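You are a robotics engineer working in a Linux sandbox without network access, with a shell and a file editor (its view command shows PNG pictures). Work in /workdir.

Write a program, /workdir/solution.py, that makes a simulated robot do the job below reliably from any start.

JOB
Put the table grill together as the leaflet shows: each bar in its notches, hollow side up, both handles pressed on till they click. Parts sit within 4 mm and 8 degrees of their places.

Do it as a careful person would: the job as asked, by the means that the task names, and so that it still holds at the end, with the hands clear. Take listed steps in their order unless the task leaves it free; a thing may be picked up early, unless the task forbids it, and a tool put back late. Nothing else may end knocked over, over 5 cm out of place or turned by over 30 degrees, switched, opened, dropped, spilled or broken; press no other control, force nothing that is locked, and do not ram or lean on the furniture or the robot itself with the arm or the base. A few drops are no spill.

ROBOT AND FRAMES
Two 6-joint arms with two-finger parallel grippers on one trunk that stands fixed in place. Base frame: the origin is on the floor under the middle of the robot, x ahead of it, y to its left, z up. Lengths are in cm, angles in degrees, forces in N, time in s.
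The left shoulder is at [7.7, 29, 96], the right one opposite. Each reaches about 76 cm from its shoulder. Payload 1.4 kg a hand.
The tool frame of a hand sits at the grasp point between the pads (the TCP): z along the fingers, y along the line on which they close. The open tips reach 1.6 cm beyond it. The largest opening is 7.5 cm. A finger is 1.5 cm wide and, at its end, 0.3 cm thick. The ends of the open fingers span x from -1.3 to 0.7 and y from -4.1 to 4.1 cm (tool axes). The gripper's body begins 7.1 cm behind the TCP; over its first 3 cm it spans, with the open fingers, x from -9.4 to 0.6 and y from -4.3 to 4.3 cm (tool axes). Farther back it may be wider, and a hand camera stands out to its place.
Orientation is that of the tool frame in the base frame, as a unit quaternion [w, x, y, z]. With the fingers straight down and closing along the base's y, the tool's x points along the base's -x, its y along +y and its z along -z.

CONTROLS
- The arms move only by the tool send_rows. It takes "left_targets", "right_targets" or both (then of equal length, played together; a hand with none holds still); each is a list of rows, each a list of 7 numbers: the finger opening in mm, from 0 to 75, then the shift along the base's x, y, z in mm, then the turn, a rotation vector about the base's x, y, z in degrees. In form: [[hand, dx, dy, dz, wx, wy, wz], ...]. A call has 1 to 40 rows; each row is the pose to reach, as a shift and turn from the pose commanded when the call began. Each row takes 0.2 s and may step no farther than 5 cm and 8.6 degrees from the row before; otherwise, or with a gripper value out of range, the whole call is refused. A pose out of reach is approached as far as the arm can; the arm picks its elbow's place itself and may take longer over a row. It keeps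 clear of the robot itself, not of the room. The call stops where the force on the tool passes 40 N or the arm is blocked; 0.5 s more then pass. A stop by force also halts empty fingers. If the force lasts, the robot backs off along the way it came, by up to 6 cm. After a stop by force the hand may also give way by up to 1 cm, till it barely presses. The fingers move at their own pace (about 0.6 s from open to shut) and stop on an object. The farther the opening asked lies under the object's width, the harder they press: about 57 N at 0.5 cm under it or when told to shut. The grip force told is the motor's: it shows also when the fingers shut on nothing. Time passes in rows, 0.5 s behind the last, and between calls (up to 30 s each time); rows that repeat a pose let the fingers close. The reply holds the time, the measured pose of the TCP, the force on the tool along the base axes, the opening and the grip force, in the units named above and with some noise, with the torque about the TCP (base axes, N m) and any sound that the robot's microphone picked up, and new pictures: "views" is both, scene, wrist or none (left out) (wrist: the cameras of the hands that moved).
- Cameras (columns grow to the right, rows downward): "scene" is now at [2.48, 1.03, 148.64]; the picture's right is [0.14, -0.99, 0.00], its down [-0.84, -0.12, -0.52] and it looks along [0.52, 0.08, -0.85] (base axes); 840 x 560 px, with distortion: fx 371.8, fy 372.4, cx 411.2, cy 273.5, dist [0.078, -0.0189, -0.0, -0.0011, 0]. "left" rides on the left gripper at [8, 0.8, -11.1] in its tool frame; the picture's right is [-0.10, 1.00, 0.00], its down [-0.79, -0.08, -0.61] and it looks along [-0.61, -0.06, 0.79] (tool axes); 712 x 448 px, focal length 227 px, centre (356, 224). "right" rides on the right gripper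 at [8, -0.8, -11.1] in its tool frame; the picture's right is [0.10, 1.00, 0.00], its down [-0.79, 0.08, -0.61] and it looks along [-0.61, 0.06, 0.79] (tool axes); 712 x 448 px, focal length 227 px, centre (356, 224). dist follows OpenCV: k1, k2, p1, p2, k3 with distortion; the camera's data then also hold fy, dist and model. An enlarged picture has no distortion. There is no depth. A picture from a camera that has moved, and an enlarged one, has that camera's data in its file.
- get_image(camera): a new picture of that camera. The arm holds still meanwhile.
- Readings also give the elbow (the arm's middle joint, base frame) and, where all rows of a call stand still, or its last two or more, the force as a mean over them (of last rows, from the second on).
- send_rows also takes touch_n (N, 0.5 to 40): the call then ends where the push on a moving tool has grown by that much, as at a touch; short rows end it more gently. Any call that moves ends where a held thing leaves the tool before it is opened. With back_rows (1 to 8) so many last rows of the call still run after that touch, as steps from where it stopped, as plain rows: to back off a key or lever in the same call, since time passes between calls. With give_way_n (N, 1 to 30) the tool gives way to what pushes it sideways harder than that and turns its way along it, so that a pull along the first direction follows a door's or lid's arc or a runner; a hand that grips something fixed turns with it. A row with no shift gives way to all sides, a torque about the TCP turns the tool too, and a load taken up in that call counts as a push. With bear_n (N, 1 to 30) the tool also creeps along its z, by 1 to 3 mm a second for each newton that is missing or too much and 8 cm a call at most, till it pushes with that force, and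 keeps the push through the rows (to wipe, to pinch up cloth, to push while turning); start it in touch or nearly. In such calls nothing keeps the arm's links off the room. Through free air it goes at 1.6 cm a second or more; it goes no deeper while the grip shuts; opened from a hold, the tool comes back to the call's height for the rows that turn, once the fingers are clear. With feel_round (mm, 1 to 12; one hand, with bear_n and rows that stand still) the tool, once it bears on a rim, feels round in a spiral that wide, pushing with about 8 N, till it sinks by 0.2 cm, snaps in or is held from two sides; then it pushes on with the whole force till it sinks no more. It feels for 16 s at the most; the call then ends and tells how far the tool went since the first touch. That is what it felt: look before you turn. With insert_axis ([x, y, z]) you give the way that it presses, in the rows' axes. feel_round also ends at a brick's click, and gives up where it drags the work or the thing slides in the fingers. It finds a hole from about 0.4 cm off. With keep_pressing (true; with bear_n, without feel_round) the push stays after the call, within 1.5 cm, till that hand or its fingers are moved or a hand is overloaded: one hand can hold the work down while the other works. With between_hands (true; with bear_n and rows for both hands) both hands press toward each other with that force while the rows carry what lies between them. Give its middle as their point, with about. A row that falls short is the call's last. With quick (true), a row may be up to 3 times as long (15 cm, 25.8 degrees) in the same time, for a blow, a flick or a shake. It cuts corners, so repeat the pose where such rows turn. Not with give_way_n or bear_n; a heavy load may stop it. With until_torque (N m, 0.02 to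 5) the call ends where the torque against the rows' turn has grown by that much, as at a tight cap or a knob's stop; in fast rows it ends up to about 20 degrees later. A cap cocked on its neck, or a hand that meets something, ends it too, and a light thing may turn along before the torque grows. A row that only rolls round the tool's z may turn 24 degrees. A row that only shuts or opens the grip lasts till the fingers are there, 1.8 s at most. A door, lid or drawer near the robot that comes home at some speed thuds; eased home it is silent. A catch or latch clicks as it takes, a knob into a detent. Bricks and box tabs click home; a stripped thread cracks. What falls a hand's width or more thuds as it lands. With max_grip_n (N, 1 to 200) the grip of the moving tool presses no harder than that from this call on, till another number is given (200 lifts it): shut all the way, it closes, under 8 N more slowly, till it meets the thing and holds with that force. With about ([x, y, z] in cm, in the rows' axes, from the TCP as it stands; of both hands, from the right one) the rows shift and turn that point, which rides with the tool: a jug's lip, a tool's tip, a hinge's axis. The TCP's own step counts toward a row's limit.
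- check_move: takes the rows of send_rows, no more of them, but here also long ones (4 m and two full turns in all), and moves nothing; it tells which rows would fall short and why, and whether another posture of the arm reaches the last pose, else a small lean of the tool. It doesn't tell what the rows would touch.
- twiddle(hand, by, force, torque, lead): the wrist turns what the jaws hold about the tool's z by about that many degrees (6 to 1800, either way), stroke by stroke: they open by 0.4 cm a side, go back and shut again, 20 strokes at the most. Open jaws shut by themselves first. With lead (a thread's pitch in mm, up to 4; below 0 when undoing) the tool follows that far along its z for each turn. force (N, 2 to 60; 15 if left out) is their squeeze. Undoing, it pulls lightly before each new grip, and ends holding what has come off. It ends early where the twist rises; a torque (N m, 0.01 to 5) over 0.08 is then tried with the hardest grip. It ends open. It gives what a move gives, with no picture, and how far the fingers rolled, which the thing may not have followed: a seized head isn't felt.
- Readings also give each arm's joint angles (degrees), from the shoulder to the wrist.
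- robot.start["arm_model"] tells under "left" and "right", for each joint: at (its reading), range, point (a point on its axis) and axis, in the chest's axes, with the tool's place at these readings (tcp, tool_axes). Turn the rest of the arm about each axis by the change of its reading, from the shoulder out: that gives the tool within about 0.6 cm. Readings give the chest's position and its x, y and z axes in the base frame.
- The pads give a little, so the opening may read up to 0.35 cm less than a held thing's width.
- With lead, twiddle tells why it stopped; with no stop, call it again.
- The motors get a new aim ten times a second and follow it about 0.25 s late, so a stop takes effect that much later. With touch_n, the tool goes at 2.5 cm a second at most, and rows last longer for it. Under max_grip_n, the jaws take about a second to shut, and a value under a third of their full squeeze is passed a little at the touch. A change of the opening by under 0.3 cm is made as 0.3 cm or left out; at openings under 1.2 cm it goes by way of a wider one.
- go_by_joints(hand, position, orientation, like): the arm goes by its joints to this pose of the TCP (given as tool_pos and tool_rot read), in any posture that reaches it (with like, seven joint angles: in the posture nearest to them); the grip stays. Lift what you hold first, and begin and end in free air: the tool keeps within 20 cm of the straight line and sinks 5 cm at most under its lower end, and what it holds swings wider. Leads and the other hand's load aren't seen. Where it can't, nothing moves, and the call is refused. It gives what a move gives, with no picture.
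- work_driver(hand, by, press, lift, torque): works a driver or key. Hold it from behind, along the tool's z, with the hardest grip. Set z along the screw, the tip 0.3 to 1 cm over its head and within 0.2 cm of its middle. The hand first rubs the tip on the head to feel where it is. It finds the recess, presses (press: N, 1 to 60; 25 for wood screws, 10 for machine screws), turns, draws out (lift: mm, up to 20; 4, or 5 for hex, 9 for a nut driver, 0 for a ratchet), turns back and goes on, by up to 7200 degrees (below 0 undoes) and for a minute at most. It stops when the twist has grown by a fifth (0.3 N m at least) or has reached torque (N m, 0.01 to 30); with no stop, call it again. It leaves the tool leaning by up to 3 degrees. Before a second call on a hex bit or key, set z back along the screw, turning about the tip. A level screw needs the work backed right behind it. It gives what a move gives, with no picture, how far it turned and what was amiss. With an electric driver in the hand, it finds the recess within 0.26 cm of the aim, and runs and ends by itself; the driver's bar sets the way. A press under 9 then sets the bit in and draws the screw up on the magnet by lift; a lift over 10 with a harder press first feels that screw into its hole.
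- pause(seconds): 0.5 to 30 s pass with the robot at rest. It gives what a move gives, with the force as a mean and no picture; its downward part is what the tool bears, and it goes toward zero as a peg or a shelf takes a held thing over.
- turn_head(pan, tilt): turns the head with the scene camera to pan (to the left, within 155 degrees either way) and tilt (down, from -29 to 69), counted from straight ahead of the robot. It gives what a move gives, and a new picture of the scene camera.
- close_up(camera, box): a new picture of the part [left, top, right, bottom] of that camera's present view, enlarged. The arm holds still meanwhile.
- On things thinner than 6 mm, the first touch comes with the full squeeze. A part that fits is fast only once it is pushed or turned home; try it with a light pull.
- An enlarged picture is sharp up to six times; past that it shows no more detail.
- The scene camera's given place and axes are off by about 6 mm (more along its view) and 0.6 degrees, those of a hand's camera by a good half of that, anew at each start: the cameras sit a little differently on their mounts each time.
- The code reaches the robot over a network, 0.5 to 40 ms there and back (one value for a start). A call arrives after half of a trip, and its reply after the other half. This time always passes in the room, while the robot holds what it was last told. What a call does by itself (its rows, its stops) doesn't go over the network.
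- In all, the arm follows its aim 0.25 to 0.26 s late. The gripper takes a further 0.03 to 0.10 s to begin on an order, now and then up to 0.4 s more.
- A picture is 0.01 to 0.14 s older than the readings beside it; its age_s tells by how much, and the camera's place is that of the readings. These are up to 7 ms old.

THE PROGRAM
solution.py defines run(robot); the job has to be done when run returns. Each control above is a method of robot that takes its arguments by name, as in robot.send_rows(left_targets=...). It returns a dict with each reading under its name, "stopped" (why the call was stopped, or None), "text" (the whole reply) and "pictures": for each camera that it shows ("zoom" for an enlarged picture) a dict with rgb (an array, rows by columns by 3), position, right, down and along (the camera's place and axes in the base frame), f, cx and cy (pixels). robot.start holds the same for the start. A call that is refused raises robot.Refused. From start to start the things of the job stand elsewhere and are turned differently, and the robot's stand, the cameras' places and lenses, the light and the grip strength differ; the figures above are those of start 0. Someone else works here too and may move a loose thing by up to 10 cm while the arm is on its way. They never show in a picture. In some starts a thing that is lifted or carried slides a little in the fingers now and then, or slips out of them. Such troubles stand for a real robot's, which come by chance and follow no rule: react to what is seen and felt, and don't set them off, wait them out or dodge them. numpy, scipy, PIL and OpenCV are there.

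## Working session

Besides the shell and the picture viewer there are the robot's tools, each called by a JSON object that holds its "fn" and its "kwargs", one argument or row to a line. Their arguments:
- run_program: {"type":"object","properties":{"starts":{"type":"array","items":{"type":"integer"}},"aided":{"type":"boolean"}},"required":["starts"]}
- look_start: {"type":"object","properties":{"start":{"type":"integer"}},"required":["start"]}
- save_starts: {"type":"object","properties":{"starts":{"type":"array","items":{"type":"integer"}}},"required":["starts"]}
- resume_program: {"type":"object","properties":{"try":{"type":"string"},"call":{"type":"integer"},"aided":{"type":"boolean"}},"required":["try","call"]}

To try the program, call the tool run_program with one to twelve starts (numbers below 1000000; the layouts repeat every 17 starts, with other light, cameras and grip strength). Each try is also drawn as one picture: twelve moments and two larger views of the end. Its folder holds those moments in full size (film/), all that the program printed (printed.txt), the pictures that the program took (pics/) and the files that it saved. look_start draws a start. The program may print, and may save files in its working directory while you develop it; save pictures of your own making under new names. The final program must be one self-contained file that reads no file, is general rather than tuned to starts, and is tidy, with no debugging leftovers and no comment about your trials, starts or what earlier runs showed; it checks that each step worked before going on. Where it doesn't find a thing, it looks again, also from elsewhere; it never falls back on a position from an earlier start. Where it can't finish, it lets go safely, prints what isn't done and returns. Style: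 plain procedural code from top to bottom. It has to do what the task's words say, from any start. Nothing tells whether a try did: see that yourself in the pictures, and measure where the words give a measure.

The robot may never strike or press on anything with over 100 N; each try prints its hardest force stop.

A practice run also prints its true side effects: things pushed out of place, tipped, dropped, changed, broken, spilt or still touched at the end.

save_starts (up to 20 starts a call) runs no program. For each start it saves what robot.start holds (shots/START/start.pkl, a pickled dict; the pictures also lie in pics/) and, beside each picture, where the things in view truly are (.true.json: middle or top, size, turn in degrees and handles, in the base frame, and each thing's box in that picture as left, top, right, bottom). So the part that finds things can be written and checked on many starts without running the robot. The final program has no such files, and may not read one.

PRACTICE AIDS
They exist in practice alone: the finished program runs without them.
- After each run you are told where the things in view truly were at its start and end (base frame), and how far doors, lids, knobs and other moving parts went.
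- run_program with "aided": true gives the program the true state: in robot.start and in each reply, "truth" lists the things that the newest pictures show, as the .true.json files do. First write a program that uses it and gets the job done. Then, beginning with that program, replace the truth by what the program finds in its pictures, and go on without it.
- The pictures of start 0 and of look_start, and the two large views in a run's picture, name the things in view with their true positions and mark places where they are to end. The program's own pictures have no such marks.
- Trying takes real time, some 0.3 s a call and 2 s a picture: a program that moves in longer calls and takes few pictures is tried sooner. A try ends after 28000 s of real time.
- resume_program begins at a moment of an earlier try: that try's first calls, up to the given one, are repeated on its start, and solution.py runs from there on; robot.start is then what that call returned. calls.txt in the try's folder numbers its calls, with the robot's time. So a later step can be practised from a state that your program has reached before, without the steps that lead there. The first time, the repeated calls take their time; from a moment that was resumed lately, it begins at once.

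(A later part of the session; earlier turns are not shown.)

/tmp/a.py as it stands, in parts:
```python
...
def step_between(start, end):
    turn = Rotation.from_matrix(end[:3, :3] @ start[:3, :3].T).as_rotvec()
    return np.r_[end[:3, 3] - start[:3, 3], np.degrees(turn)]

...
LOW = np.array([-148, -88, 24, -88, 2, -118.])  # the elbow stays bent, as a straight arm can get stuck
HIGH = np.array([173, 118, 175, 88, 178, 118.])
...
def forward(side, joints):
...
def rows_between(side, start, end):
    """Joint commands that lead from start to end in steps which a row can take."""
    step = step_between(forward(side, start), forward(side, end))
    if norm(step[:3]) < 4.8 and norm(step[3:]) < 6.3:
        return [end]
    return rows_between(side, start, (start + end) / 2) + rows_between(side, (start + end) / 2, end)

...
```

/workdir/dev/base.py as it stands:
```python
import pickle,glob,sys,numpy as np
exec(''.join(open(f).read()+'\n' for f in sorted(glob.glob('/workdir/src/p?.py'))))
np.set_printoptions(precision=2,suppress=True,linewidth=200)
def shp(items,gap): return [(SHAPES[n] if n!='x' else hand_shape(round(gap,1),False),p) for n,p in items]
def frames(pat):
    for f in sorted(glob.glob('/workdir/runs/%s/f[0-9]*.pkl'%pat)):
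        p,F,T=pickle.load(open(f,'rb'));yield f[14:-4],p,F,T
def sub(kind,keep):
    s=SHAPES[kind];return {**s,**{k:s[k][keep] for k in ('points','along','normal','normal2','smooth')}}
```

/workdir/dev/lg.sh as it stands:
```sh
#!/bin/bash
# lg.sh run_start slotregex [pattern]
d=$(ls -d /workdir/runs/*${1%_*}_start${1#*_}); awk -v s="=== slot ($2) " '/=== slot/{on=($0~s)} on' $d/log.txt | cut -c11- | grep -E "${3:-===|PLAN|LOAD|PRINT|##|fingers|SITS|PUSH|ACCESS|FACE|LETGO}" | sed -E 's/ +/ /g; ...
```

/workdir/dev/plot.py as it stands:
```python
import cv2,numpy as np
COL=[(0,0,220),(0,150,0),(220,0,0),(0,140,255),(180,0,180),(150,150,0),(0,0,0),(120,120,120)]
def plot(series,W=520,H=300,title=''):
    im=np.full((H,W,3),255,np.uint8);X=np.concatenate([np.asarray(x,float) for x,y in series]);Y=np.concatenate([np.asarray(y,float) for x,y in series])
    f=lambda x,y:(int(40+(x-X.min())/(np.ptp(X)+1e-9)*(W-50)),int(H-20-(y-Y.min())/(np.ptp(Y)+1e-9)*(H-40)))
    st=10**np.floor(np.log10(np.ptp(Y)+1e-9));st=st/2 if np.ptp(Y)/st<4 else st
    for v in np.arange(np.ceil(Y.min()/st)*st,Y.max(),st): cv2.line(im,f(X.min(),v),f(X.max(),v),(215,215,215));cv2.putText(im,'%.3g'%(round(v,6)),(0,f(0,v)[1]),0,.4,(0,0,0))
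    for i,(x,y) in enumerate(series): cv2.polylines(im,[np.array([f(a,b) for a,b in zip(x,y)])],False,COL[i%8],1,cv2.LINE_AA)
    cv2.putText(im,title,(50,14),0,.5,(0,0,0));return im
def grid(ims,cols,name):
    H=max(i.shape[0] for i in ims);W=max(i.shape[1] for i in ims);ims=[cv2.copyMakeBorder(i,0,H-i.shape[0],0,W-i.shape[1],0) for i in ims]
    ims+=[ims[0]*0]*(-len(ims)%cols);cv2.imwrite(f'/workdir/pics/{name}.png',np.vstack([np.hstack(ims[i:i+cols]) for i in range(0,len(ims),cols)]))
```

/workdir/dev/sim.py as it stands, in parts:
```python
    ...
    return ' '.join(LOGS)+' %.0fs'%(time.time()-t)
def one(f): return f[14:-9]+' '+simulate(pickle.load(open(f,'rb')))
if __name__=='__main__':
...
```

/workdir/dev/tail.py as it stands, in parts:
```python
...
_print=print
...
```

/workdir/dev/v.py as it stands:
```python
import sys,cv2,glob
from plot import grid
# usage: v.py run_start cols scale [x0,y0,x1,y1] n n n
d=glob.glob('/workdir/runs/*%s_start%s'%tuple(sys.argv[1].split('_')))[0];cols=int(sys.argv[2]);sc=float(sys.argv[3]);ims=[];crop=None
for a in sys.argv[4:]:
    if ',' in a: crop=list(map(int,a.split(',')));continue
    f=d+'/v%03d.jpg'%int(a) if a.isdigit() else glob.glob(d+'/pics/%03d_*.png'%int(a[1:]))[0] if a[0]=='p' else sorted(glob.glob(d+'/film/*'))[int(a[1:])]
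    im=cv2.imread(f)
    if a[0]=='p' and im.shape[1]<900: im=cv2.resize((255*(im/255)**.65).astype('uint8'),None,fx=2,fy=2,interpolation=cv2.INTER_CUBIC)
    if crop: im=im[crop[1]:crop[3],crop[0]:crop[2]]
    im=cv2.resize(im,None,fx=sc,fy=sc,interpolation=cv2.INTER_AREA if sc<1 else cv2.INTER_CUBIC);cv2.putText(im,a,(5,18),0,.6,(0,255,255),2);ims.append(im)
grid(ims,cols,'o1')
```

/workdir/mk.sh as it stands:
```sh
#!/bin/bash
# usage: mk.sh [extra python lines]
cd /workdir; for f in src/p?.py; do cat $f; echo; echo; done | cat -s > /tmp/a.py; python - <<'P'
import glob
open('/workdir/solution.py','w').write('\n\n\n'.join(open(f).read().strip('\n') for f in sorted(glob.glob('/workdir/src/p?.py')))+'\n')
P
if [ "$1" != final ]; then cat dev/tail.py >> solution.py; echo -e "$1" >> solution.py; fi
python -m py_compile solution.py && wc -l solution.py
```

```bash
cd /workdir/dev; cat sim.py | head -38; sed -i "s/^def one(/calibrate=lambda robot,world,arm: arm.update(lost=False)\npark=lambda *a: None\ndef one(/" sim.py; timeout 570 python sim.py '024_start[23][0137]' 2>&1 | tail -12 | cut -c1-220
```

```text
# planner-only simulation: parts are teleported, the travel paths are checked
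exec(open('/workdir/dev/base.py').read())
import time,copy
from multiprocessing import Pool
LOGS=[]
def drive(robot,arm,path,free=True):
    P=np.array(path);arm['path']=P;arm['joints']=P[-1]
_rt=route;RT=[]
def route(arm,goal,level,points):
    r=_rt(arm,goal,level,points);RT.append((r[0],level));return r
def go(world,arm,goal,tag):
    RT.clear();approach(None,world,arm,goal);g,l=max(RT,key=first);miss=step_between(true_pose(arm),goal)
    pts=solid_points(world,arm['load']);B=[(hand_shape(arm['opening']),np.eye(4))]+([(SHAPES[arm['load']['kind']],arm['hold'])] if arm['load'] else [])
    allgap=min(gap_to(s,true_pose(arm,q)@p,pts) for q in arm['path'][3:] for s,p in B)
    body=min(np.r_[99,(lambda c:c[abs(c[:,1])<20,0])(apply(true_pose(arm,q),hand_shape(7.5)['corners']))].min() for q in arm['path'])
    if g<2 or norm(miss[:3])>.5 or allgap<.3 or body<BODY_FRONT: LOGS.append('!%s gap %.1f miss %.1f all %.1f body %.1f'%(tag,g,norm(miss[:3]),allgap,body))
    return l
def inspect(robot,world,thing): return True
def move(robot,world,thing,leg,slot):
    arm,k=leg['arm'],thing['kind'];goal=leg['leave']@inv(leg['grasp']['pose']);arm['opening']=leg['grasp']['opening']
    go(world,arm,drawn_back(raised(leg['take'],5),2),k+'-near');arm.update(load=thing,hold=inv(leg['grasp']['pose']),grasp=leg['grasp'],joints=joints_for(arm,leg['take'])[0],opening=round(leg['grasp']['width'],1))
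    d=way_out(world,arm);arm['joints']=within_limits(joints_for(arm,raised(d[-1] if d else leg['take'],2.5))[0])
    l=go(world,arm,(raised(goal,2.5) if leg['stopover'] else moved(goal,world['things'][0]['pose'][:3,:3]@WAITS[k]))@inv(arm['hold']),k+'-carry')
    let_go(arm);thing['pose']=goal;arm['joints']=within_limits(joints_for(arm,raised(leg['leave'],3 if leg['stopover'] else WAITS[k][2]+1))[0])
    if not leg['stopover']: thing['slot']=slot
    LOGS.append('%s%s%s%.0f/%d'%(k[:3],arm['name'][0].upper(),'>' if leg['stopover'] else '',leg['cost'],l-TABLE));go(world,arm,true_pose(arm,PARKED),k+'-park')
def pull_nearer(robot,world,thing,way):
    thing['pose']=moved(thing['pose'],(way['path'][-1]-way['path'][0])[:3,3]*(1,1,0));LOGS.append('PULL%.0f'%way['cost'])
def simulate(W):
    LOGS.clear();W['arms']=[new_arm('left',1),new_arm('right',-1)];tries=np.zeros(12);t=time.time()
    try:
        while open_slots(W):
            s=open_slots(W)[0];tries[s]+=1
            if tries[s]>9: raise Trouble('loop')
            advance(None,W,s)
    except Trouble as e: LOGS.append('FAIL '+str(e))
    return ' '.join(LOGS)+' %.0fs'%(time.time()-t)
def one(f): return f[14:-9]+' '+simulate(pickle.load(open(f,'rb')))
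024_start21 panL2/15 graR>7/15 graL1/16 cupL1/9 gutL0/13 barR>8/4 barL6/15 barL1/15 barL1/15 barL1/15 barL1/15 barL6/15 hanL1/18 hanL0/13 55s
024_start23 panL4/15 cupR>0/10 PULL5 graR2/16 cupR1/15 gutR1/13 barR5/15 barR1/15 barR1/15 barL1/15 barL1/15 barL6/15 hanR2/15 hanL4/15 76s
024_start27 panL>4/15 panR1/15 barR>1/6 PULL3 graR>4/15 graR1/18 cupR1/9 gutR1/13 barR5/15 barR1/15 barR1/15 barL3/15 barL1/15 barL6/15 hanR1/18 hanL3/13 79s
024_start30 panL4/15 barR>0/7 PULL3 graR1/15 cupR1/15 gutR1/13 barR5/15 barR1/15 barR1/15 barL1/15 barL1/15 barL6/15 hanR>3/4 hanR0/18 hanL0/15 89s
024_start31 panL2/15 barR>0/4 PULL7 graR>5/15 graL1/16 cupL1/9 gutL1/13 barR>8/15 barL6/15 barL1/15 barL1/18 barL1/15 barL1/15 barL6/15 hanR>3/4 hanR0/12 hanL2/15 47s
```

{"fn": "run_program", "kwargs": {
  "starts": [21,30,27,23,13]
}}

```text
start 21: the program ran to its end; ended at 387 s after 188 calls; force stops 0; side effects: tg grate is still touched; picture: runs/028_start21/film.png
truly, at the start (base frame, cm): table grill middle [60.1, 15.0, 79.2], turned -87.0 degrees; ash pan middle [66.2, 51.2, 75.1], turned -102.0 degrees; coal grate middle [74.1, -18.7, 75.1], turned -157.0 degrees; grease cup middle [44.8, 3.4, 75.8], turned 11.0 degrees; grease gutter middle [37.7, 11.2, 74.8], turned -82.0 degrees; grill bar middle [49.9, 35.2, 75.0], turned -93.0 degrees; grill bar middle [44.5, 42.5, 75.0], turned -84.0 degrees; grill bar middle [43.7, 49.0, 75.0], turned 84.0 degrees; grill bar middle [45.4, -5.1, 75.0], turned -95.0 degrees; grill bar middle [46.2, -10.5, 75.0], turned -97.0 degrees; grill bar middle [46.8, -22.1, 75.0], turned 125.0 degrees; wooden handle middle [41.2, 26.6, 75.5], turned 120.0 degrees; wooden handle middle [36.2, 34.5, 75.5], turned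 80.0 degrees; short mixer tube middle [43.0, -40.0, 76.5], turned -90.0 degrees; long mixer tube middle [45.0, -32.0, 77.7], turned -90.0 degrees; brass jet middle [43.0, -48.0, 75.1], turned -90.0 degrees
truly, at the end (base frame, cm): table grill middle [60.1, 15.0, 79.2], turned -87.0 degrees; ash pan middle [62.6, 15.1, 79.0], turned -87.0 degrees; coal grate middle [74.1, -18.1, 75.2], turned -157.0 degrees; grease cup middle [44.8, 3.4, 75.8], turned 11.0 degrees; grease gutter middle [37.7, 11.2, 74.8], turned -82.0 degrees; grill bar middle [49.9, 35.2, 75.0], turned -93.0 degrees; grill bar middle [44.5, 42.5, 75.0], turned -84.0 degrees; grill bar middle [43.7, 49.0, 75.0], turned 84.0 degrees; grill bar middle [45.4, -5.1, 75.0], turned -95.0 degrees; grill bar middle [46.2, -10.5, 75.0], turned -97.0 degrees; grill bar middle [46.8, -22.1, 75.0], turned 125.0 degrees; wooden handle middle [41.2, 26.6, 75.5], turned 120.0 degrees; wooden handle middle [36.2, 34.5, 75.5], turned 80.0 degrees; long mixer tube middle [45.0, -32.0, 77.7], turned -90.0 degrees; leaflet middle [103.1, -31.0, 87.3], turned 90.0 degrees; leaflet middle [80.9, -57.0, 87.3], turned -90.0 degrees
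the right arm stopped in row 5 (right hand): the arm was blocked; the commanded pose is now the measured one
the right arm stopped in row 4 (right hand): the arm was blocked; the commanded pose is now the measured one
the right arm stopped in row 8 (right hand): the arm was blocked; the commanded pose is now the measured one
the right arm stopped in row 8 (right hand): the arm was blocked; the commanded pose is now the measured one
the right arm stopped in row 4 (right hand): the arm was blocked; the commanded pose is now the measured one
the right arm stopped in row 8 (right hand): the arm was blocked; the commanded pose is now the measured one
the right arm stopped in row 12 (right hand): the arm was blocked; the commanded pose is now the measured one
the right arm stopped in row 5 (right hand): the arm was blocked; the commanded pose is now the measured one
the right arm stopped in row 7 (right hand): the arm was blocked; the commanded pose is now the measured one
not done: the grate of step 2 is not in its place
not done: the cup of step 3 is not in its place
not done: the gutter of step 4 is not in its place
not done: the bar of step 5 is not in its place
not done: the bar of step 6 is not in its place
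not done: the bar of step 7 is not in its place
not done: the bar of step 8 is not in its place
not done: the bar of step 9 is not in its place
not done: the bar of step 10 is not in its place
not done: the handle of step 11 is not in its place
not done: the handle of step 12 is not in its place

start 30: the program ran to its end; ended at 997 s after 514 calls; force stops 0; side effects: none; picture: runs/028_start30/film.png
truly, at the start (base frame, cm): table grill middle [60.0, 0.0, 79.2], turned -90.0 degrees; ash pan middle [65.6, 27.9, 75.1], turned -83.0 degrees; coal grate middle [77.3, -31.8, 75.1], turned 88.0 degrees; grease cup middle [54.3, -38.9, 75.8], turned 134.0 degrees; grease gutter middle [38.3, -4.1, 74.8], turned -96.0 degrees; grill bar middle [45.9, 20.0, 75.0], turned -86.0 degrees; grill bar middle [44.5, 28.0, 75.0], turned -98.0 degrees; grill bar middle [50.7, 41.5, 75.0], turned -92.0 degrees; grill bar middle [44.4, -20.3, 75.0], turned -87.0 degrees; grill bar middle [46.2, -24.7, 75.0], turned -88.0 degrees; grill bar middle [53.8, -31.0, 75.0], turned -90.0 degrees; wooden handle middle [45.1, -1.4, 75.5], turned -167.0 degrees; wooden handle middle [37.8, 12.3, 75.5], turned -130.0 degrees; long mixer tube middle [45.0, -47.0, 77.7], turned -90.0 degrees; short mixer tube middle [43.0, -55.0, 76.5], turned -90.0 degrees; brass jet middle [43.0, -63.0, 75.1], turned -90.0 degrees
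truly, at the end (base frame, cm): table grill middle [60.1, 0.0, 79.2], turned -90.0 degrees; ash pan middle [62.5, 0.0, 79.0], turned -90.0 degrees; coal grate middle [62.5, 0.0, 81.5], turned 90.0 degrees; grease cup middle [52.2, -0.1, 78.8], turned 130.0 degrees; grease gutter middle [53.2, -0.1, 82.0], turned -90.0 degrees; grill bar middle [62.4, 1.8, 84.1], turned -90.0 degrees; grill bar middle [62.4, 5.4, 84.1], turned -90.0 degrees; grill bar middle [62.5, 9.0, 84.1], turned -90.0 degrees; grill bar middle [62.3, -1.8, 84.1], turned -90.0 degrees; grill bar middle [62.3, -5.4, 84.1], turned -90.0 degrees; grill bar middle [62.3, -9.0, 84.1], turned -90.0 degrees; wooden handle middle [62.5, -14.3, 83.7], turned 132.0 degrees; wooden handle middle [62.5, 14.3, 83.7], turned 132.0 degrees; short mixer tube middle [43.0, -55.0, 76.5], turned -90.0 degrees; brass jet middle [43.0, -63.0, 75.1], turned -90.0 degrees; brass jet middle [43.0, -69.0, 75.1], turned -90.0 degrees
the handle is no longer where it was

start 27: the program ran to its end; ended at 1236 s after 650 calls; force stops 0; side effects: none; picture: runs/028_start27/film.png
truly, at the start (base frame, cm): table grill middle [59.6, -3.5, 79.2], turned -91.0 degrees; ash pan middle [66.5, 26.0, 75.1], turned -91.0 degrees; coal grate middle [76.3, -32.9, 75.1], turned -6.0 degrees; grease cup middle [44.5, -4.0, 75.8], turned 44.0 degrees; grease gutter middle [37.2, 0.7, 74.8], turned -97.0 degrees; grill bar middle [48.9, 33.6, 75.0], turned -77.0 degrees; grill bar middle [45.4, 19.9, 75.0], turned -91.0 degrees; grill bar middle [48.8, 24.6, 75.0], turned -85.0 degrees; grill bar middle [49.8, -25.2, 75.0], turned -87.0 degrees; grill bar middle [46.5, -29.5, 75.0], turned -90.0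 degrees; grill bar middle [48.8, -38.0, 75.0], turned -82.0 degrees; wooden handle middle [43.3, 15.3, 75.5], turned -29.0 degrees; wooden handle middle [41.0, -16.5, 75.5], turned 162.0 degrees; long mixer tube middle [45.0, -52.0, 77.7], turned -90.0 degrees; short mixer tube middle [43.0, -60.0, 76.5], turned -90.0 degrees; long mixer tube middle [52.0, -57.0, 77.7], turned -90.0 degrees
truly, at the end (base frame, cm): table grill middle [59.6, -3.5, 79.2], turned -91.0 degrees; ash pan middle [62.1, -3.6, 79.0], turned -92.0 degrees; coal grate middle [62.1, -3.6, 81.5], turned -92.0 degrees; grease cup middle [51.7, -3.3, 78.8], turned 19.0 degrees; grease gutter middle [52.8, -3.5, 82.0], turned -92.0 degrees; grill bar middle [62.1, 5.4, 84.1], turned -91.0 degrees; grill bar middle [61.9, -1.8, 84.1], turned -91.0 degrees; grill bar middle [62.2, 1.8, 84.1], turned -91.0 degrees; grill bar middle [61.8, -5.4, 84.1], turned -91.0 degrees; grill bar middle [61.6, -12.6, 84.1], turned -91.0 degrees; grill bar middle [61.8, -9.0, 84.1], turned -91.0 degrees; wooden handle middle [66.2, 14.1, 75.5], turned -98.0 degrees; wooden handle middle [61.7, -17.9, 83.7], turned -132.0 degrees; short mixer tube middle [43.0, -60.0, 76.5], turned -90.0 degrees; long mixer tube middle [45.0, -52.0, 77.7], turned -90.0 degrees; brass jet middle [43.0, -68.0, 75.1], turned -90.0 degrees
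the bar is no longer where it was
the grate slipped out of the fingers
there is no way to take the grate
no grate is to be seen
the bar does not sit as it should
the left arm stopped in row 15 (left hand): the arm was blocked (hand on something outside); the commanded pose is now the measured one
the left arm stopped in row 15 (left hand): the arm was blocked (hand on something outside); the commanded pose is now the measured one
the handle does not sit as it should
there is no way to take the handle
there is no way to take the handle
there is no way to take the handle
there is no way to take the handle
there is no way to take the handle
there is no way to take the handle
not done: the handle of step 12 is not in its place

start 23: the program ran to its end; ended at 1012 s after 519 calls; force stops 0; side effects: none; picture: runs/028_start23/film.png
truly, at the start (base frame, cm): table grill middle [58.3, 0.2, 79.2], turned -93.0 degrees; ash pan middle [63.7, 27.8, 75.1], turned -91.0 degrees; coal grate middle [78.3, -31.7, 75.1], turned 117.0 degrees; grease cup middle [60.5, -27.8, 75.8], turned 170.0 degrees; grease gutter middle [36.0, 1.9, 74.8], turned -89.0 degrees; grill bar middle [46.5, 19.5, 75.0], turned -90.0 degrees; grill bar middle [46.3, 24.5, 75.0], turned -89.0 degrees; grill bar middle [53.4, 40.8, 75.0], turned 80.0 degrees; grill bar middle [47.7, -19.9, 75.0], turned -96.0 degrees; grill bar middle [46.5, -24.5, 75.0], turned -90.0 degrees; grill bar middle [42.5, -36.6, 75.0], turned -124.0 degrees; wooden handle middle [42.5, -13.3, 75.5], turned 52.0 degrees; wooden handle middle [41.7, 13.5, 75.5], turned 169.0 degrees; long mixer tube middle [45.0, -47.0, 77.7], turned -90.0 degrees; short mixer tube middle [43.0, -55.0,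 76.5], turned -90.0 degrees; brass jet middle [43.0, -63.0, 75.1], turned -90.0 degrees
truly, at the end (base frame, cm): table grill middle [58.3, 0.2, 79.2], turned -93.0 degrees; ash pan middle [60.8, 0.0, 79.0], turned -93.0 degrees; coal grate middle [60.8, 0.0, 81.5], turned 87.0 degrees; grease cup middle [50.5, 0.5, 78.8], turned 169.0 degrees; grease gutter middle [51.6, 0.7, 82.0], turned -93.0 degrees; grill bar middle [60.7, 1.8, 84.1], turned -93.0 degrees; grill bar middle [60.8, 5.4, 84.1], turned -93.0 degrees; grill bar middle [61.1, 9.0, 84.1], turned 87.0 degrees; grill bar middle [60.5, -1.7, 84.1], turned -93.0 degrees; grill bar middle [60.4, -5.3, 84.1], turned -93.0 degrees; grill bar middle [60.3, -8.9, 84.1], turned -93.0 degrees; wooden handle middle [60.1, -14.2, 83.7], turned -94.0 degrees; wooden handle middle [61.5, 14.3, 83.7], turned 116.0 degrees; short mixer tube middle [43.0, -55.0, 76.5], turned -90.0 degrees; brass jet middle [43.0, -63.0, 75.1], turned -90.0 degrees; brass jet middle [43.0, -69.0, 75.1], turned -90.0 degrees
the grate slipped out of the fingers

start 13: the program ran to its end; ended at 1063 s after 564 calls; force stops 0; side effects: none; picture: runs/028_start13/film.png
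truly, at the start (base frame, cm): table grill middle [60.0, 0.0, 79.2], turned -90.0 degrees; ash pan middle [65.6, 27.9, 75.1], turned -83.0 degrees; coal grate middle [77.3, -31.8, 75.1], turned 88.0 degrees; grease cup middle [54.3, -38.9, 75.8], turned 134.0 degrees; grease gutter middle [38.3, -4.1, 74.8], turned -96.0 degrees; grill bar middle [45.9, 20.0, 75.0], turned -86.0 degrees; grill bar middle [44.5, 28.0, 75.0], turned -98.0 degrees; grill bar middle [50.7, 41.5, 75.0], turned -92.0 degrees; grill bar middle [44.4, -20.3, 75.0], turned -87.0 degrees; grill bar middle [46.2, -24.7, 75.0], turned -88.0 degrees; grill bar middle [53.8, -31.0, 75.0], turned -90.0 degrees; wooden handle middle [45.1, -1.4, 75.5], turned -167.0 degrees; wooden handle middle [37.8, 12.3, 75.5], turned -130.0 degrees; long mixer tube middle [45.0, -47.0, 77.7], turned -90.0 degrees; short mixer tube middle [43.0, -55.0, 76.5], turned -90.0 degrees; brass jet middle [43.0, -63.0, 75.1], turned -90.0 degrees
truly, at the end (base frame, cm): table grill middle [60.1, 0.0, 79.2], turned -90.0 degrees; ash pan middle [62.6, 0.1, 79.0], turned -91.0 degrees; coal grate middle [62.6, -0.1, 81.5], turned 90.0 degrees; grease cup middle [52.2, -0.1, 78.8], turned 148.0 degrees; grease gutter middle [53.3, 0.0, 82.0], turned -91.0 degrees; grill bar middle [62.7, 1.8, 84.1], turned -90.0 degrees; grill bar middle [62.4, 5.4, 84.1], turned -90.0 degrees; grill bar middle [62.5, 9.0, 84.1], turned -90.0 degrees; grill bar middle [62.3, -1.8, 84.1], turned -90.0 degrees; grill bar middle [62.3, -5.4, 84.1], turned -90.0 degrees; grill bar middle [62.4, -9.0, 84.1], turned -90.0 degrees; wooden handle middle [62.5, -14.3, 83.7], turned -124.0 degrees; wooden handle middle [62.5, 14.3, 83.7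], turned 119.0 degrees; short mixer tube middle [43.0, -55.0, 76.5], turned -90.0 degrees; brass jet middle [43.0, -63.0, 75.1], turned -90.0 degrees; brass jet middle [43.0, -69.0, 75.1], turned -90.0 degrees
the right hand camera does not show what it should
```

```bash
cd /workdir && dev/lg.sh 028_21 '1' 'PLAN|LOAD|##|travel|glide|fingers' | sed -n 1,30p | cut -c1-140
```

```text
PLAN grate 4.5 right (73.1 -18.0 76.2 y23 t51 l0) (56.1 7.5 86.7 y23 t51 l0) stopover
 travel (71.3 -18.8 81.2 y23 t51 l0) [0.24 -0.15 0.14 -0.05 -0.43 -0.05] q [6. 63. 58. 5. 74. -9.] L13.8:2.0
 glide [1.58 0.22 -2.74] left [-0.05 0.05 0.13] want [0.25 6.89 -6.71 -1.23 0.89 0.09] short [0.08 -0.15 -0.12 0.43 0.09 -0.11]
 glide [0.41 0.16 -0. ] left [0.05 -0. -0.2 ] want [0. 0.45 0. -1.81 -0.32 0.17] short [0. 0.31 -0.1 -0.31 0.08 0.17]
 glide [-0.67 -0.08 -2.35] left [-0.09 -0.01 -0.19] want [0. 2.09 0. 0. 0. 0. ] short [0. 0.1 0.11 0.01 0. 0. ]
 fingers 0 0.97 58.0
 glide [0. 0. 2.5] left [-0.21 -0.03 0.26] want [0. -2.92 0. 2.86 0. 0. ] short [0. -0.45 -0.11 1.16 0. 0. ]
 LOAD 66 est [9.57 -34.64 2.05] tilt 1 slid 0.0 0
 ## 68 stopped in row 5 (right hand): the arm was blocked; the commanded pose is now the measured one
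 travel (72.9 -18.1 79.0 y23 t51 l0) [-0.86 -0.24 -1.28 -1.11 2.27 0.35] q [6. 69. 50. 4. 75. -8.] L13.5:1.0 L15.0:2.0
 glide [-0.96 -0.28 -3.14] left [-0.12 -0.12 -0.28] want [0. 2.64 0. 0.31 0.23 -0.9 ] short [0. 0.28 -0.27 0.53 0.15 -0.61]
 glide [-0.42 -0.05 -1.28] left [-0.45 -0.1 -0.46] want [0. 1.12 0. 0. 0. 0. ] short [0. 0.12 0. 1.14 0.08 -0.19]
 fingers 3 2.97 0.1
 glide [0.02 -0.03 3. ] left [-0.83 -0.13 -1.36] want [0. -3.47 0. 3.33 0.09 -0.07] short [0. 0.6 0.11 2.07 0.08 -0.07]
 travel (20.6 -58.3 100.9 y-63 t10 l-3) [-0.06 -0.57 -0.59 0.7 0.53 0.71] q [-65. 8. 86. 70. 90. 1.] L13.8:2.0
PLAN grate 4.3 right (73.1 -17.5 76.2 y23 t51 l0) (55.9 7.4 86.7 y23 t51 l0) stopover
 travel (71.2 -18.3 81.2 y23 t51 l0) [0.01 -0.03 0.25 0.57 -0.14 -0.36] q [6. 62. 60. 4. 75. -9.] L13.8:2.0
 glide [1.87 0.46 -2.53] left [-0.41 0.03 -0.48] want [0. 7.83 -8.95 0. -0.42 1.31] short [0. 0.01 0.48 0.52 -0.14 0.51]
 glide [-0.39 0. -0.32] left [0.02 0.03 -0.01] want [0. 0. 0. 1.16 0. 0.68] short [0. -0.02 0.19 -0.37 0. 0.38]
 glide [0.6 0.08 -0.05] left [0.15 0.02 -0. ] want [0. 0.66 0. -2.53 0. 0. ] short [0. 0.21 -0.13 -0.51 0. 0. ]
 glide [-0.68 -0.09 -2.39] left [0.18 0.02 0.6 ] want [0. 2.12 0. 0. 0. 0. ] short [0. -0.5 -0.12 0.15 0. -0. ]
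 glide [0.54 0.07 0.45] left [0. 0. -0.01] want [0. 0. 0. -1.67 0. 0. ] short [0. -0.05 0.2 -0.25 0. 0. ]
 fingers 0 0.99 58.1
 glide [0. 0. 2.5] left [0.16 0.01 0.98] want [0. -2.94 0. 2.97 0. 0. ] short [0. -1.02 0.06 0.48 0.03 -0. ]
 LOAD 95 est [9.39 -34.16 1.2 ] tilt 1 slid 0.1 0
 ## 97 stopped in row 4 (right hand): the arm was blocked; the commanded pose is now the measured one
 travel (73.1 -17.6 78.7 y23 t52 l0) [-0.9 -0.25 -0.99 -0.85 2.21 0.03] q [7. 71. 48. 4. 75. -8.] L13.5:1.1 L15.0:2.0
 glide [-0.98 -0.28 -2.83] left [-0.3 -0.16 -0.59] want [0. 2.26 0. 0.71 0.31 -0.49] short [0. 0.57 -0.57 1.13 0.29 -0.29]
 glide [-0.3 -0.16 -0.59] left [-0.35 -0.14 -0.56] want [0. 0.37 0. 0.56 0.29 -0.28] short [0. 0.22 0.2 0.55 0.2 -0.28]
 glide [-0.36 -0.14 -0.32] left [-0.32 -0.1 -0.25] want [0. 0. 0. 1.08 0.2 -0.29] short [0. 0. -0.1 1.08 0.18 0.02]
```

```bash
cd /workdir && dev/lg.sh 028_27 '11' 'PLAN|LOAD|PRINT|fingers|SITS|PUSH|ACCESS|LOWER|LETGO|===|INSP' | cut -c1-140 | head -24; dev/lg.sh 028_27 '1' 'PLAN|LOAD|PRINT|fingers|SITS|ACCESS|LETGO|===|INSP|MISSING' | cut -c1-140 | head -40
```

```text
=== slot 11 handle call 551
 INSPECT 552 handle [43.75 14.56 75.43] roll 89 -> 88 None 88:68 -89:-12 89:-74 89:-75 -88:-77 -89:-83
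PLAN handle 3.8 left (44.0 14.4 76.0 y-29 t25 l0) (62.7 10.6 83.4 y99 t-64 l0) 
 fingers 0 2.68 57.4
 LOAD 563 est [-19.4 18.53 3.96] tilt 88 slid 0.1 0
 LOAD 567 est [0.12 13.81 13.95] tilt 11 slid 0.8 12
 LOAD 575 est [-0.14 14.12 11.72] tilt 11 slid 0.3 11
 PUSH 1.5 [60.35 9.94 85.15] [-0.15 0.01 -0.09] 
 LOWER False handle [0. 0.] [-2.63 -0.07 1.36 2.24 -26.84 -7.57]
 LOAD 592 est [-2.39 14.18 11.54] tilt 27 slid 0.0 0
 PUSH 1.5 [59.95 9.94 84.88] [-0.09 0.01 -0.02] 
 LOWER True handle [-0.22 0. ] [-2.96 -0.07 1.15 2.85 -28.17 -6.99]
 PUSH 23 [59.87 9.95 84.85] [-0.03 -0. -0.01] 
PRINT the left arm stopped in row 15 (left hand): the arm was blocked (hand on something outside); the commanded pose is now the measured on
PRINT the left arm stopped in row 15 (left hand): the arm was blocked (hand on something outside); the commanded pose is now the measured on
 LETGO handle [59.85 9.86 84.32]
 fingers 4.4 4.36 0.1
PRINT the handle does not sit as it should
=== slot 11 handle call 614
 INSPECT 615 handle [66.76 13.46 75.48] roll 88 -> 89 None 89:48 -89:5 -88:-17 89:-38 -88:-52 88:-55
PLAN handle inf
ACCESS
PRINT there is no way to take the handle
=== slot 11 handle call 620
=== slot 1 grate call 83
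 INSPECT 84 grate [76.97 -33.64 74.02] roll 0 -> 0 None 0:1215 0:1214
PLAN grate 23.5 right (76.0 -33.5 76.2 y-6 t51 l0) (55.4 -12.0 86.7 y-11 t51 l0) stopover
ACCESS 2.5 ['(67.6 -33.2 75.5 y-3 t36 l0)', '(61.9 -32.9 75.6 y-3 t26 l0)'] [('bar', array([47.05, -30.32]))]
PLAN bar 0.5 right (45.1 -30.3 76.4 y0 t10 l0) (46.0 -45.0 76.5 y0 t10 l0) stopover
PRINT the bar is no longer where it was
=== slot 1 grate call 94
 INSPECT 95 grate [77.14 -33.58 73.99] roll 0 -> 0 None 0:1151 0:1149
PLAN grate inf
ACCESS 2.6 ['(67.8 -33.1 75.5 y-3 t36 l0)', '(62.1 -32.8 75.6 y-3 t26 l0)'] [('bar', array([54.4 , -33.89]))]
PLAN bar 0.4 right (52.4 -34.1 76.4 y7 t20 l0) (46.0 -45.0 76.5 y0 t20 l0) stopover
 fingers 0 1.94 57.2
 LOAD 106 est [-7.67 -29.71 2.1 ] tilt 1 slid 0.1 1
 LETGO bar [47.74 -44.9 74.06]
 fingers 2.6 2.56 0.1
=== slot 1 grate call 119
 INSPECT 120 grate [76.98 -33.65 74. ] roll 0 -> 0 None 0:1207 0:1207
PLAN grate 8.7 right (76.0 -33.5 76.2 y-6 t51 l0) (55.4 -12.0 86.7 y-11 t51 l0) stopover
 fingers 0 0.97 57.2
 LOAD 132 est [15.22 -28.97 2.52] tilt 1 slid 0.1 0
 LETGO grate [72.67 -20.57 95.76]
PRINT the grate slipped out of the fingers
table gri(63,-4,-1) han(41,-17,-108 r88) cup(45,-5,-0) bar(46,19,-0) gut(38,-0,83) han(44,15,-119 r88) bar(49,24,6) bar(50,33,13) bar(51,-26
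=== slot 1 grate call 140
 INSPECT 141 grate [74.06 -24.63 77.02] roll 22 -> 25 None 25:174 1:-326
PLAN grate inf
ACCESS
PRINT there is no way to take the grate
table gri(62,-4,-1) han(41,-17,-109 r88) cup(45,-5,1) bar(46,19,-0) gut(38,-0,83) han(44,15,-119 r88) bar(49,24,6) bar(49,-39,8) bar(49,33,1
FALLEN gri(62,-4,-1) MISSING grate
=== slot 1 grate call 146
PRINT no grate is to be seen
table gri(63,-4,-1) han(42,-17,72 r89) cup(45,-5,-1) bar(46,19,-0) gut(38,-0,83) han(44,15,-119 r88) bar(49,24,5) bar(49,33,13) bar(49,-39,8
=== slot 1 grate call 151
 INSPECT 152 grate [74.79 -24.97 76.14] roll 16 -> 25 None 25:20 -1:-440
PLAN grate inf
ACCESS 9.3 ['(66.0 -29.6 81.7 y24 t36 l0)', '(53.5 -35.2 81.7 y24 t26 l0)'] []
table gri(63,-4,-1) han(42,-17,72 r89) cup(45,-5,1) bar(46,19,-0) gut(38,-0,83) bar(49,24,6) han(44,15,-119 r88) bar(49,33,13) bar(49,-39,8)
=== slot 1 grate call 168
 INSPECT 169 grate [66.75 -29.3 75.3 ] roll 7 -> 7 None 7:1106 -1:-117
```

```bash
cd /workdir && cat > dev/x_lag.py <<'E'
_snd=send
def send(robot,arm,commands):
    c=np.clip(commands,LOW+.7,HIGH-.7);n=sum(len(rows_between(arm['side'],*p)) for p in zip([arm['command'],*c],c));bad=None
    try: _snd(robot,arm,commands)
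    except Trouble as t: bad=t
    if arm['load'] and arm['load']['kind']=='grate':
        d=step_between(forward(arm['side'],arm['motors']),forward(arm['side'],c[-1]));_print(_S['n'],'rows',n,'lag %.1f %.1f'%(norm(d[:3]),norm(d[3:])),c[-1]-arm['motors'],arm['motors'].round(),str(bad)[:40])
        if bad:
            _print(np.array(c[-6:]).round(1));raise SystemExit
    if bad: raise bad
E
./mk.sh "$(cat dev/x_lag.py)"; sed -n 66,69p runs/028_start21/calls.txt; grep -B3 -A7 "does not show" runs/028_start13/log.txt | cut -c11-130 | sed -E 's/ +/ /g' | head -8; dev/lg.sh 028_27 '4|5|6|7|8|9' 'PLAN|PRINT|SITS|LOWER|LOAD' | grep -B6 -A8 PRINT | cut -c1-120
```

```text
1643 solution.py
66 133.2 s get_image
67 139.1 s send_rows
68 141.1 s send_rows
69 141.8 s go_by_joints
ACCESS 3.9 ['(72.2 -32.7 75.5 y-2 t49 l0)', '(62.7 -32.4 75.6 y-2 t28 l0)'] []
 travel (70.2 -32.6 80.5 y-2 t49 l0) [ 0.26 -0.13 0.2 -0.19 -0.31 -0.32] q [-2. 63. 62. 9. 89. -2.] L13.8:2.0
 v147 fit grill 13 0.41 1212 [-0.36 -0.02 -0.51 0.7 -1.08 -0.6 ]
PRINT the right hand camera does not show what it should
 travel (20.2 -61.4 101.8 y-66 t17 l0) [-0.1 0.26 -0.31 0.46 0.27 0.4 ] q [-65. 10. 84. 70. 90. 0.] L13.8:2
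 v154 fit grill 2 0.77 1644 [ 0.1 0.07 -0.38 -0.23 -0.02 0.03]
 v154 fit grill 2 0.77 1644 [ 0.27 -0.12 -0.37 -0.26 -0. 0.16]
 v154 fit grill 2 0.31 1455 [ 0.6 0.66 -1.67 -0.42 1.05 3.55]
PLAN bar 3.0 left (42.3 19.2 76.3 y0 t50 l-1) (59.1 -2.4 85.5 y-1 t50 l0) 
 LOAD 401 est [-17.02 23. 2.68] tilt 1 slid 0.1 0
 LOAD 404 est [-0.17 1.92 11.59] tilt 1 slid 0.1 0
 LOAD 407 est [0.1 1.69 11.57] tilt 0 slid 0.1 0
 LOWER True bar [0. 0.] [-0.25 0.14 0.14 1.14 1.43 0.16]
 SITS False 413 bar est [-0.69 1.82 9.09] tilt 0 0.61 0.59 0.59
PRINT the bar does not sit as it should
PLAN bar 3.9 right (57.3 -2.3 85.5 y-1 t38 l0) (57.7 -2.3 85.5 y-1 t38 l0) 
 LOAD 435 est [-0.45 1.62 11.33] tilt 1 slid 0.2 1
 LOAD 437 est [0.04 2.07 13.94] tilt 1 slid 0.0 0
 LOAD 439 est [0.1 1.87 11.22] tilt 1 slid 0.0 0
 LOWER True bar [0. 0.] [-0.21 -0.09 -0.05 -0.72 0.97 -0.16]
 SITS True 445 bar est [-0.27 1.83 9.1 ] tilt 0 0.72 0.71 0.66
PLAN bar 1.4 left (45.7 23.6 76.3 y5 t44 l-1) (59.2 1.2 85.5 y-1 t44 l0) 
 LOAD 465 est [-13.93 27.89 2.33] tilt 1 slid 0.1 0
```

{"fn": "run_program", "kwargs": {
  "starts": [21]
}}

```text
start 21: the program ran to its end; ended at 887 s after 465 calls; force stops 0; side effects: none; picture: runs/029_start21/film.png
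truly, at the start (base frame, cm): table grill middle [60.1, 15.0, 79.2], turned -87.0 degrees; ash pan middle [66.2, 51.2, 75.1], turned -102.0 degrees; coal grate middle [74.1, -18.7, 75.1], turned -157.0 degrees; grease cup middle [44.8, 3.4, 75.8], turned 11.0 degrees; grease gutter middle [37.7, 11.2, 74.8], turned -82.0 degrees; grill bar middle [49.9, 35.2, 75.0], turned -93.0 degrees; grill bar middle [44.5, 42.5, 75.0], turned -84.0 degrees; grill bar middle [43.7, 49.0, 75.0], turned 84.0 degrees; grill bar middle [45.4, -5.1, 75.0], turned -95.0 degrees; grill bar middle [46.2, -10.5, 75.0], turned -97.0 degrees; grill bar middle [46.8, -22.1, 75.0], turned 125.0 degrees; wooden handle middle [41.2, 26.6, 75.5], turned 120.0 degrees; wooden handle middle [36.2, 34.5, 75.5], turned 80.0 degrees; short mixer tube middle [43.0, -40.0, 76.5], turned -90.0 degrees; long mixer tube middle [45.0, -32.0, 77.7], turned -90.0 degrees; brass jet middle [43.0, -48.0, 75.1], turned -90.0 degrees
truly, at the end (base frame, cm): table grill middle [60.1, 15.0, 79.2], turned -87.0 degrees; ash pan middle [62.6, 15.1, 79.0], turned -87.0 degrees; coal grate middle [62.5, 15.2, 81.5], turned -87.0 degrees; grease cup middle [52.2, 14.6, 78.8], turned 50.0 degrees; grease gutter middle [53.4, 14.5, 82.0], turned -87.0 degrees; grill bar middle [62.3, 16.9, 84.1], turned -87.0 degrees; grill bar middle [62.1, 20.5, 84.1], turned -87.0 degrees; grill bar middle [61.9, 24.1, 84.1], turned 93.0 degrees; grill bar middle [62.7, 9.7, 84.1], turned -87.0 degrees; grill bar middle [62.9, 6.1, 84.1], turned -87.0 degrees; grill bar middle [62.5, 13.3, 84.1], turned 93.0 degrees; wooden handle middle [63.4, 0.9, 83.7], turned -158.0 degrees; wooden handle middle [61.8, 29.4, 83.7],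 turned 163.0 degrees; brass jet middle [43.0, -60.0, 75.1], turned -90.0 degrees; brass jet middle [43.0, -54.0, 75.1], turned -90.0 degrees; brass jet middle [43.0, -48.0, 75.1], turned -90.0 degrees
64 rows 8 lag 5.3 7.8 [ 0.03 -1.99 -1.57 -4.17 -0.68 -0.03] [ 6. 69. 52.  4. 74. -9.] None
67 rows 24 lag 5.9 9.2 [ 0.22 -2.59 -1.4  -5.22  0.56  0.03] [ 39.  45.  74.   7. 100.  12.] None
68 rows 5 lag 4.5 7.4 [ 0.04 -1.34 -1.73 -4.3   0.59 -0.06] [ 39.  46.  74.   5. 100.  12.] None
69 rows 5 lag 5.4 8.5 [ 0.02 -2.14 -1.58 -4.8   0.58  0.05] [ 39.  47.  74.   6. 100.  12.] None
70 rows 4 lag 3.0 5.7 [ 0.02  0.3  -1.68 -4.32  0.6   0.04] [ 39.  47.  74.   5. 100.  12.] None
71 rows 8 lag 0.5 0.7 [ 0.04 -0.26 -0.12 -0.32  0.18 -0.05] [ 39.  47.  74.   6. 100.  12.] None
92 rows 8 lag 4.3 6.9 [-0.01 -3.02 -0.62 -3.08 -1.76  0.19] [ 19.  49.  60.  41.  61. -44.] None
95 rows 30 lag 3.9 7.0 [-0.16 -1.94 -0.65 -4.31  0.58  0.36] [ 18.  46.  65.  28. 105.  13.] None
97 rows 6 lag 4.3 7.2 [ 0.34 -2.01 -1.14 -4.05  0.51  0.13] [ 19.  45.  71.  22. 105.  13.] None
98 rows 4 lag 4.2 7.1 [-0.02 -1.74 -1.45 -3.87  0.36  0.09] [ 18.  46.  70.  22. 105.  13.] None
100 rows 5 lag 2.6 5.1 [ 0.03 -0.04 -1.43 -3.62  0.65 -0.03] [ 18.  48.  71.  22. 104.  13.] None
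101 rows 6 lag 4.7 7.7 [-0.06 -2.11 -1.27 -4.28  0.51 -0.  ] [ 18.  49.  74.  16. 105.  13.] None
102 rows 4 lag 4.8 7.5 [-0.05 -2.23 -1.43 -3.85  0.51 -0.  ] [ 18.  49.  74.  15. 105.  13.] None
103 rows 5 lag 2.7 5.2 [-0.   -0.09 -1.4  -3.68  0.52  0.09] [ 18.  50.  74.  15. 105.  13.] None
104 rows 8 lag 0.5 1.2 [-0.05 -0.23 -0.13 -0.57  0.1   0.45] [ 18.  50.  74.  15. 104.  13.] None
```

```bash
cd /workdir && for d in runs/02[3489]_*; do grep -E "PLAN|slipped|LETGO" $d/log.txt | grep -B2 slipped | grep -v '^--' | cut -c11- | tr '\n' ' ' | sed -E "s/ +/ /g; s/PRINT the [a-z]+ slipped out of the fingers/\n/g" | sed "s/^/${d#runs/} /" | grep LETGO | cut -c1-150; done; cd dev; python v.py 028_13 1 0.6 147
```

```text
023_start1 PLAN grate 3.0 right (63.8 -22.0 75.7 y22 t38 l0) (52.2 4.3 86.7 y12 t39 l0) stopover LETGO grate [ 66.4 -21.48 79.75] 
023_start1  PLAN handle 0.3 right (39.3 -5.5 76.0 y-60 t-15 l0) (58.7 -4.2 83.4 y62 t73 l0) LETGO handle [39.6 -5.84 77.79] 
023_start15 PLAN bar 1.2 left (37.6 -15.4 76.4 y-1 t39 l0) (57.7 2.6 85.5 y0 t38 l0) LETGO bar [ 39.52 -15.31 88.58] 
023_start9 PLAN gutter 0.4 left (30.7 2.1 75.9 y-89 t15 l-1) (47.6 6.5 83.2 y-90 t15 l0) LETGO gutter [31.42 -0.35 86.25] 
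023_start9  PLAN bar 5.7 left (38.9 33.0 73.6 y22 t34 l14) (54.6 11.9 86.1 y0 t30 l0) LETGO bar [41.7 34.52 77.1 ] 
024_start29 PLAN bar 5.7 left (36.7 33.4 76.9 y-3 t30 l-2) (55.8 11.2 86.1 y-4 t30 l0) LETGO bar [41.63 34.27 89.71] 
024_start31 PLAN handle 0.9 left (45.9 32.9 75.9 y-6 t-16 l0) (63.4 28.5 83.4 y-50 t74 l0) LETGO handle [54.3 33.17 88.09] 
028_start23 PLAN grate 1.2 right (71.1 -32.0 76.2 y28 t48 l0) (61.8 -0.5 82.5 y-3 t48 l0) LETGO grate [ 74.13 -32.08 92.23] 
028_start27 PLAN grate 8.7 right (76.0 -33.5 76.2 y-6 t51 l0) (55.4 -12.0 86.7 y-11 t51 l0) stopover LETGO grate [ 72.67 -20.57 95.76] 
```

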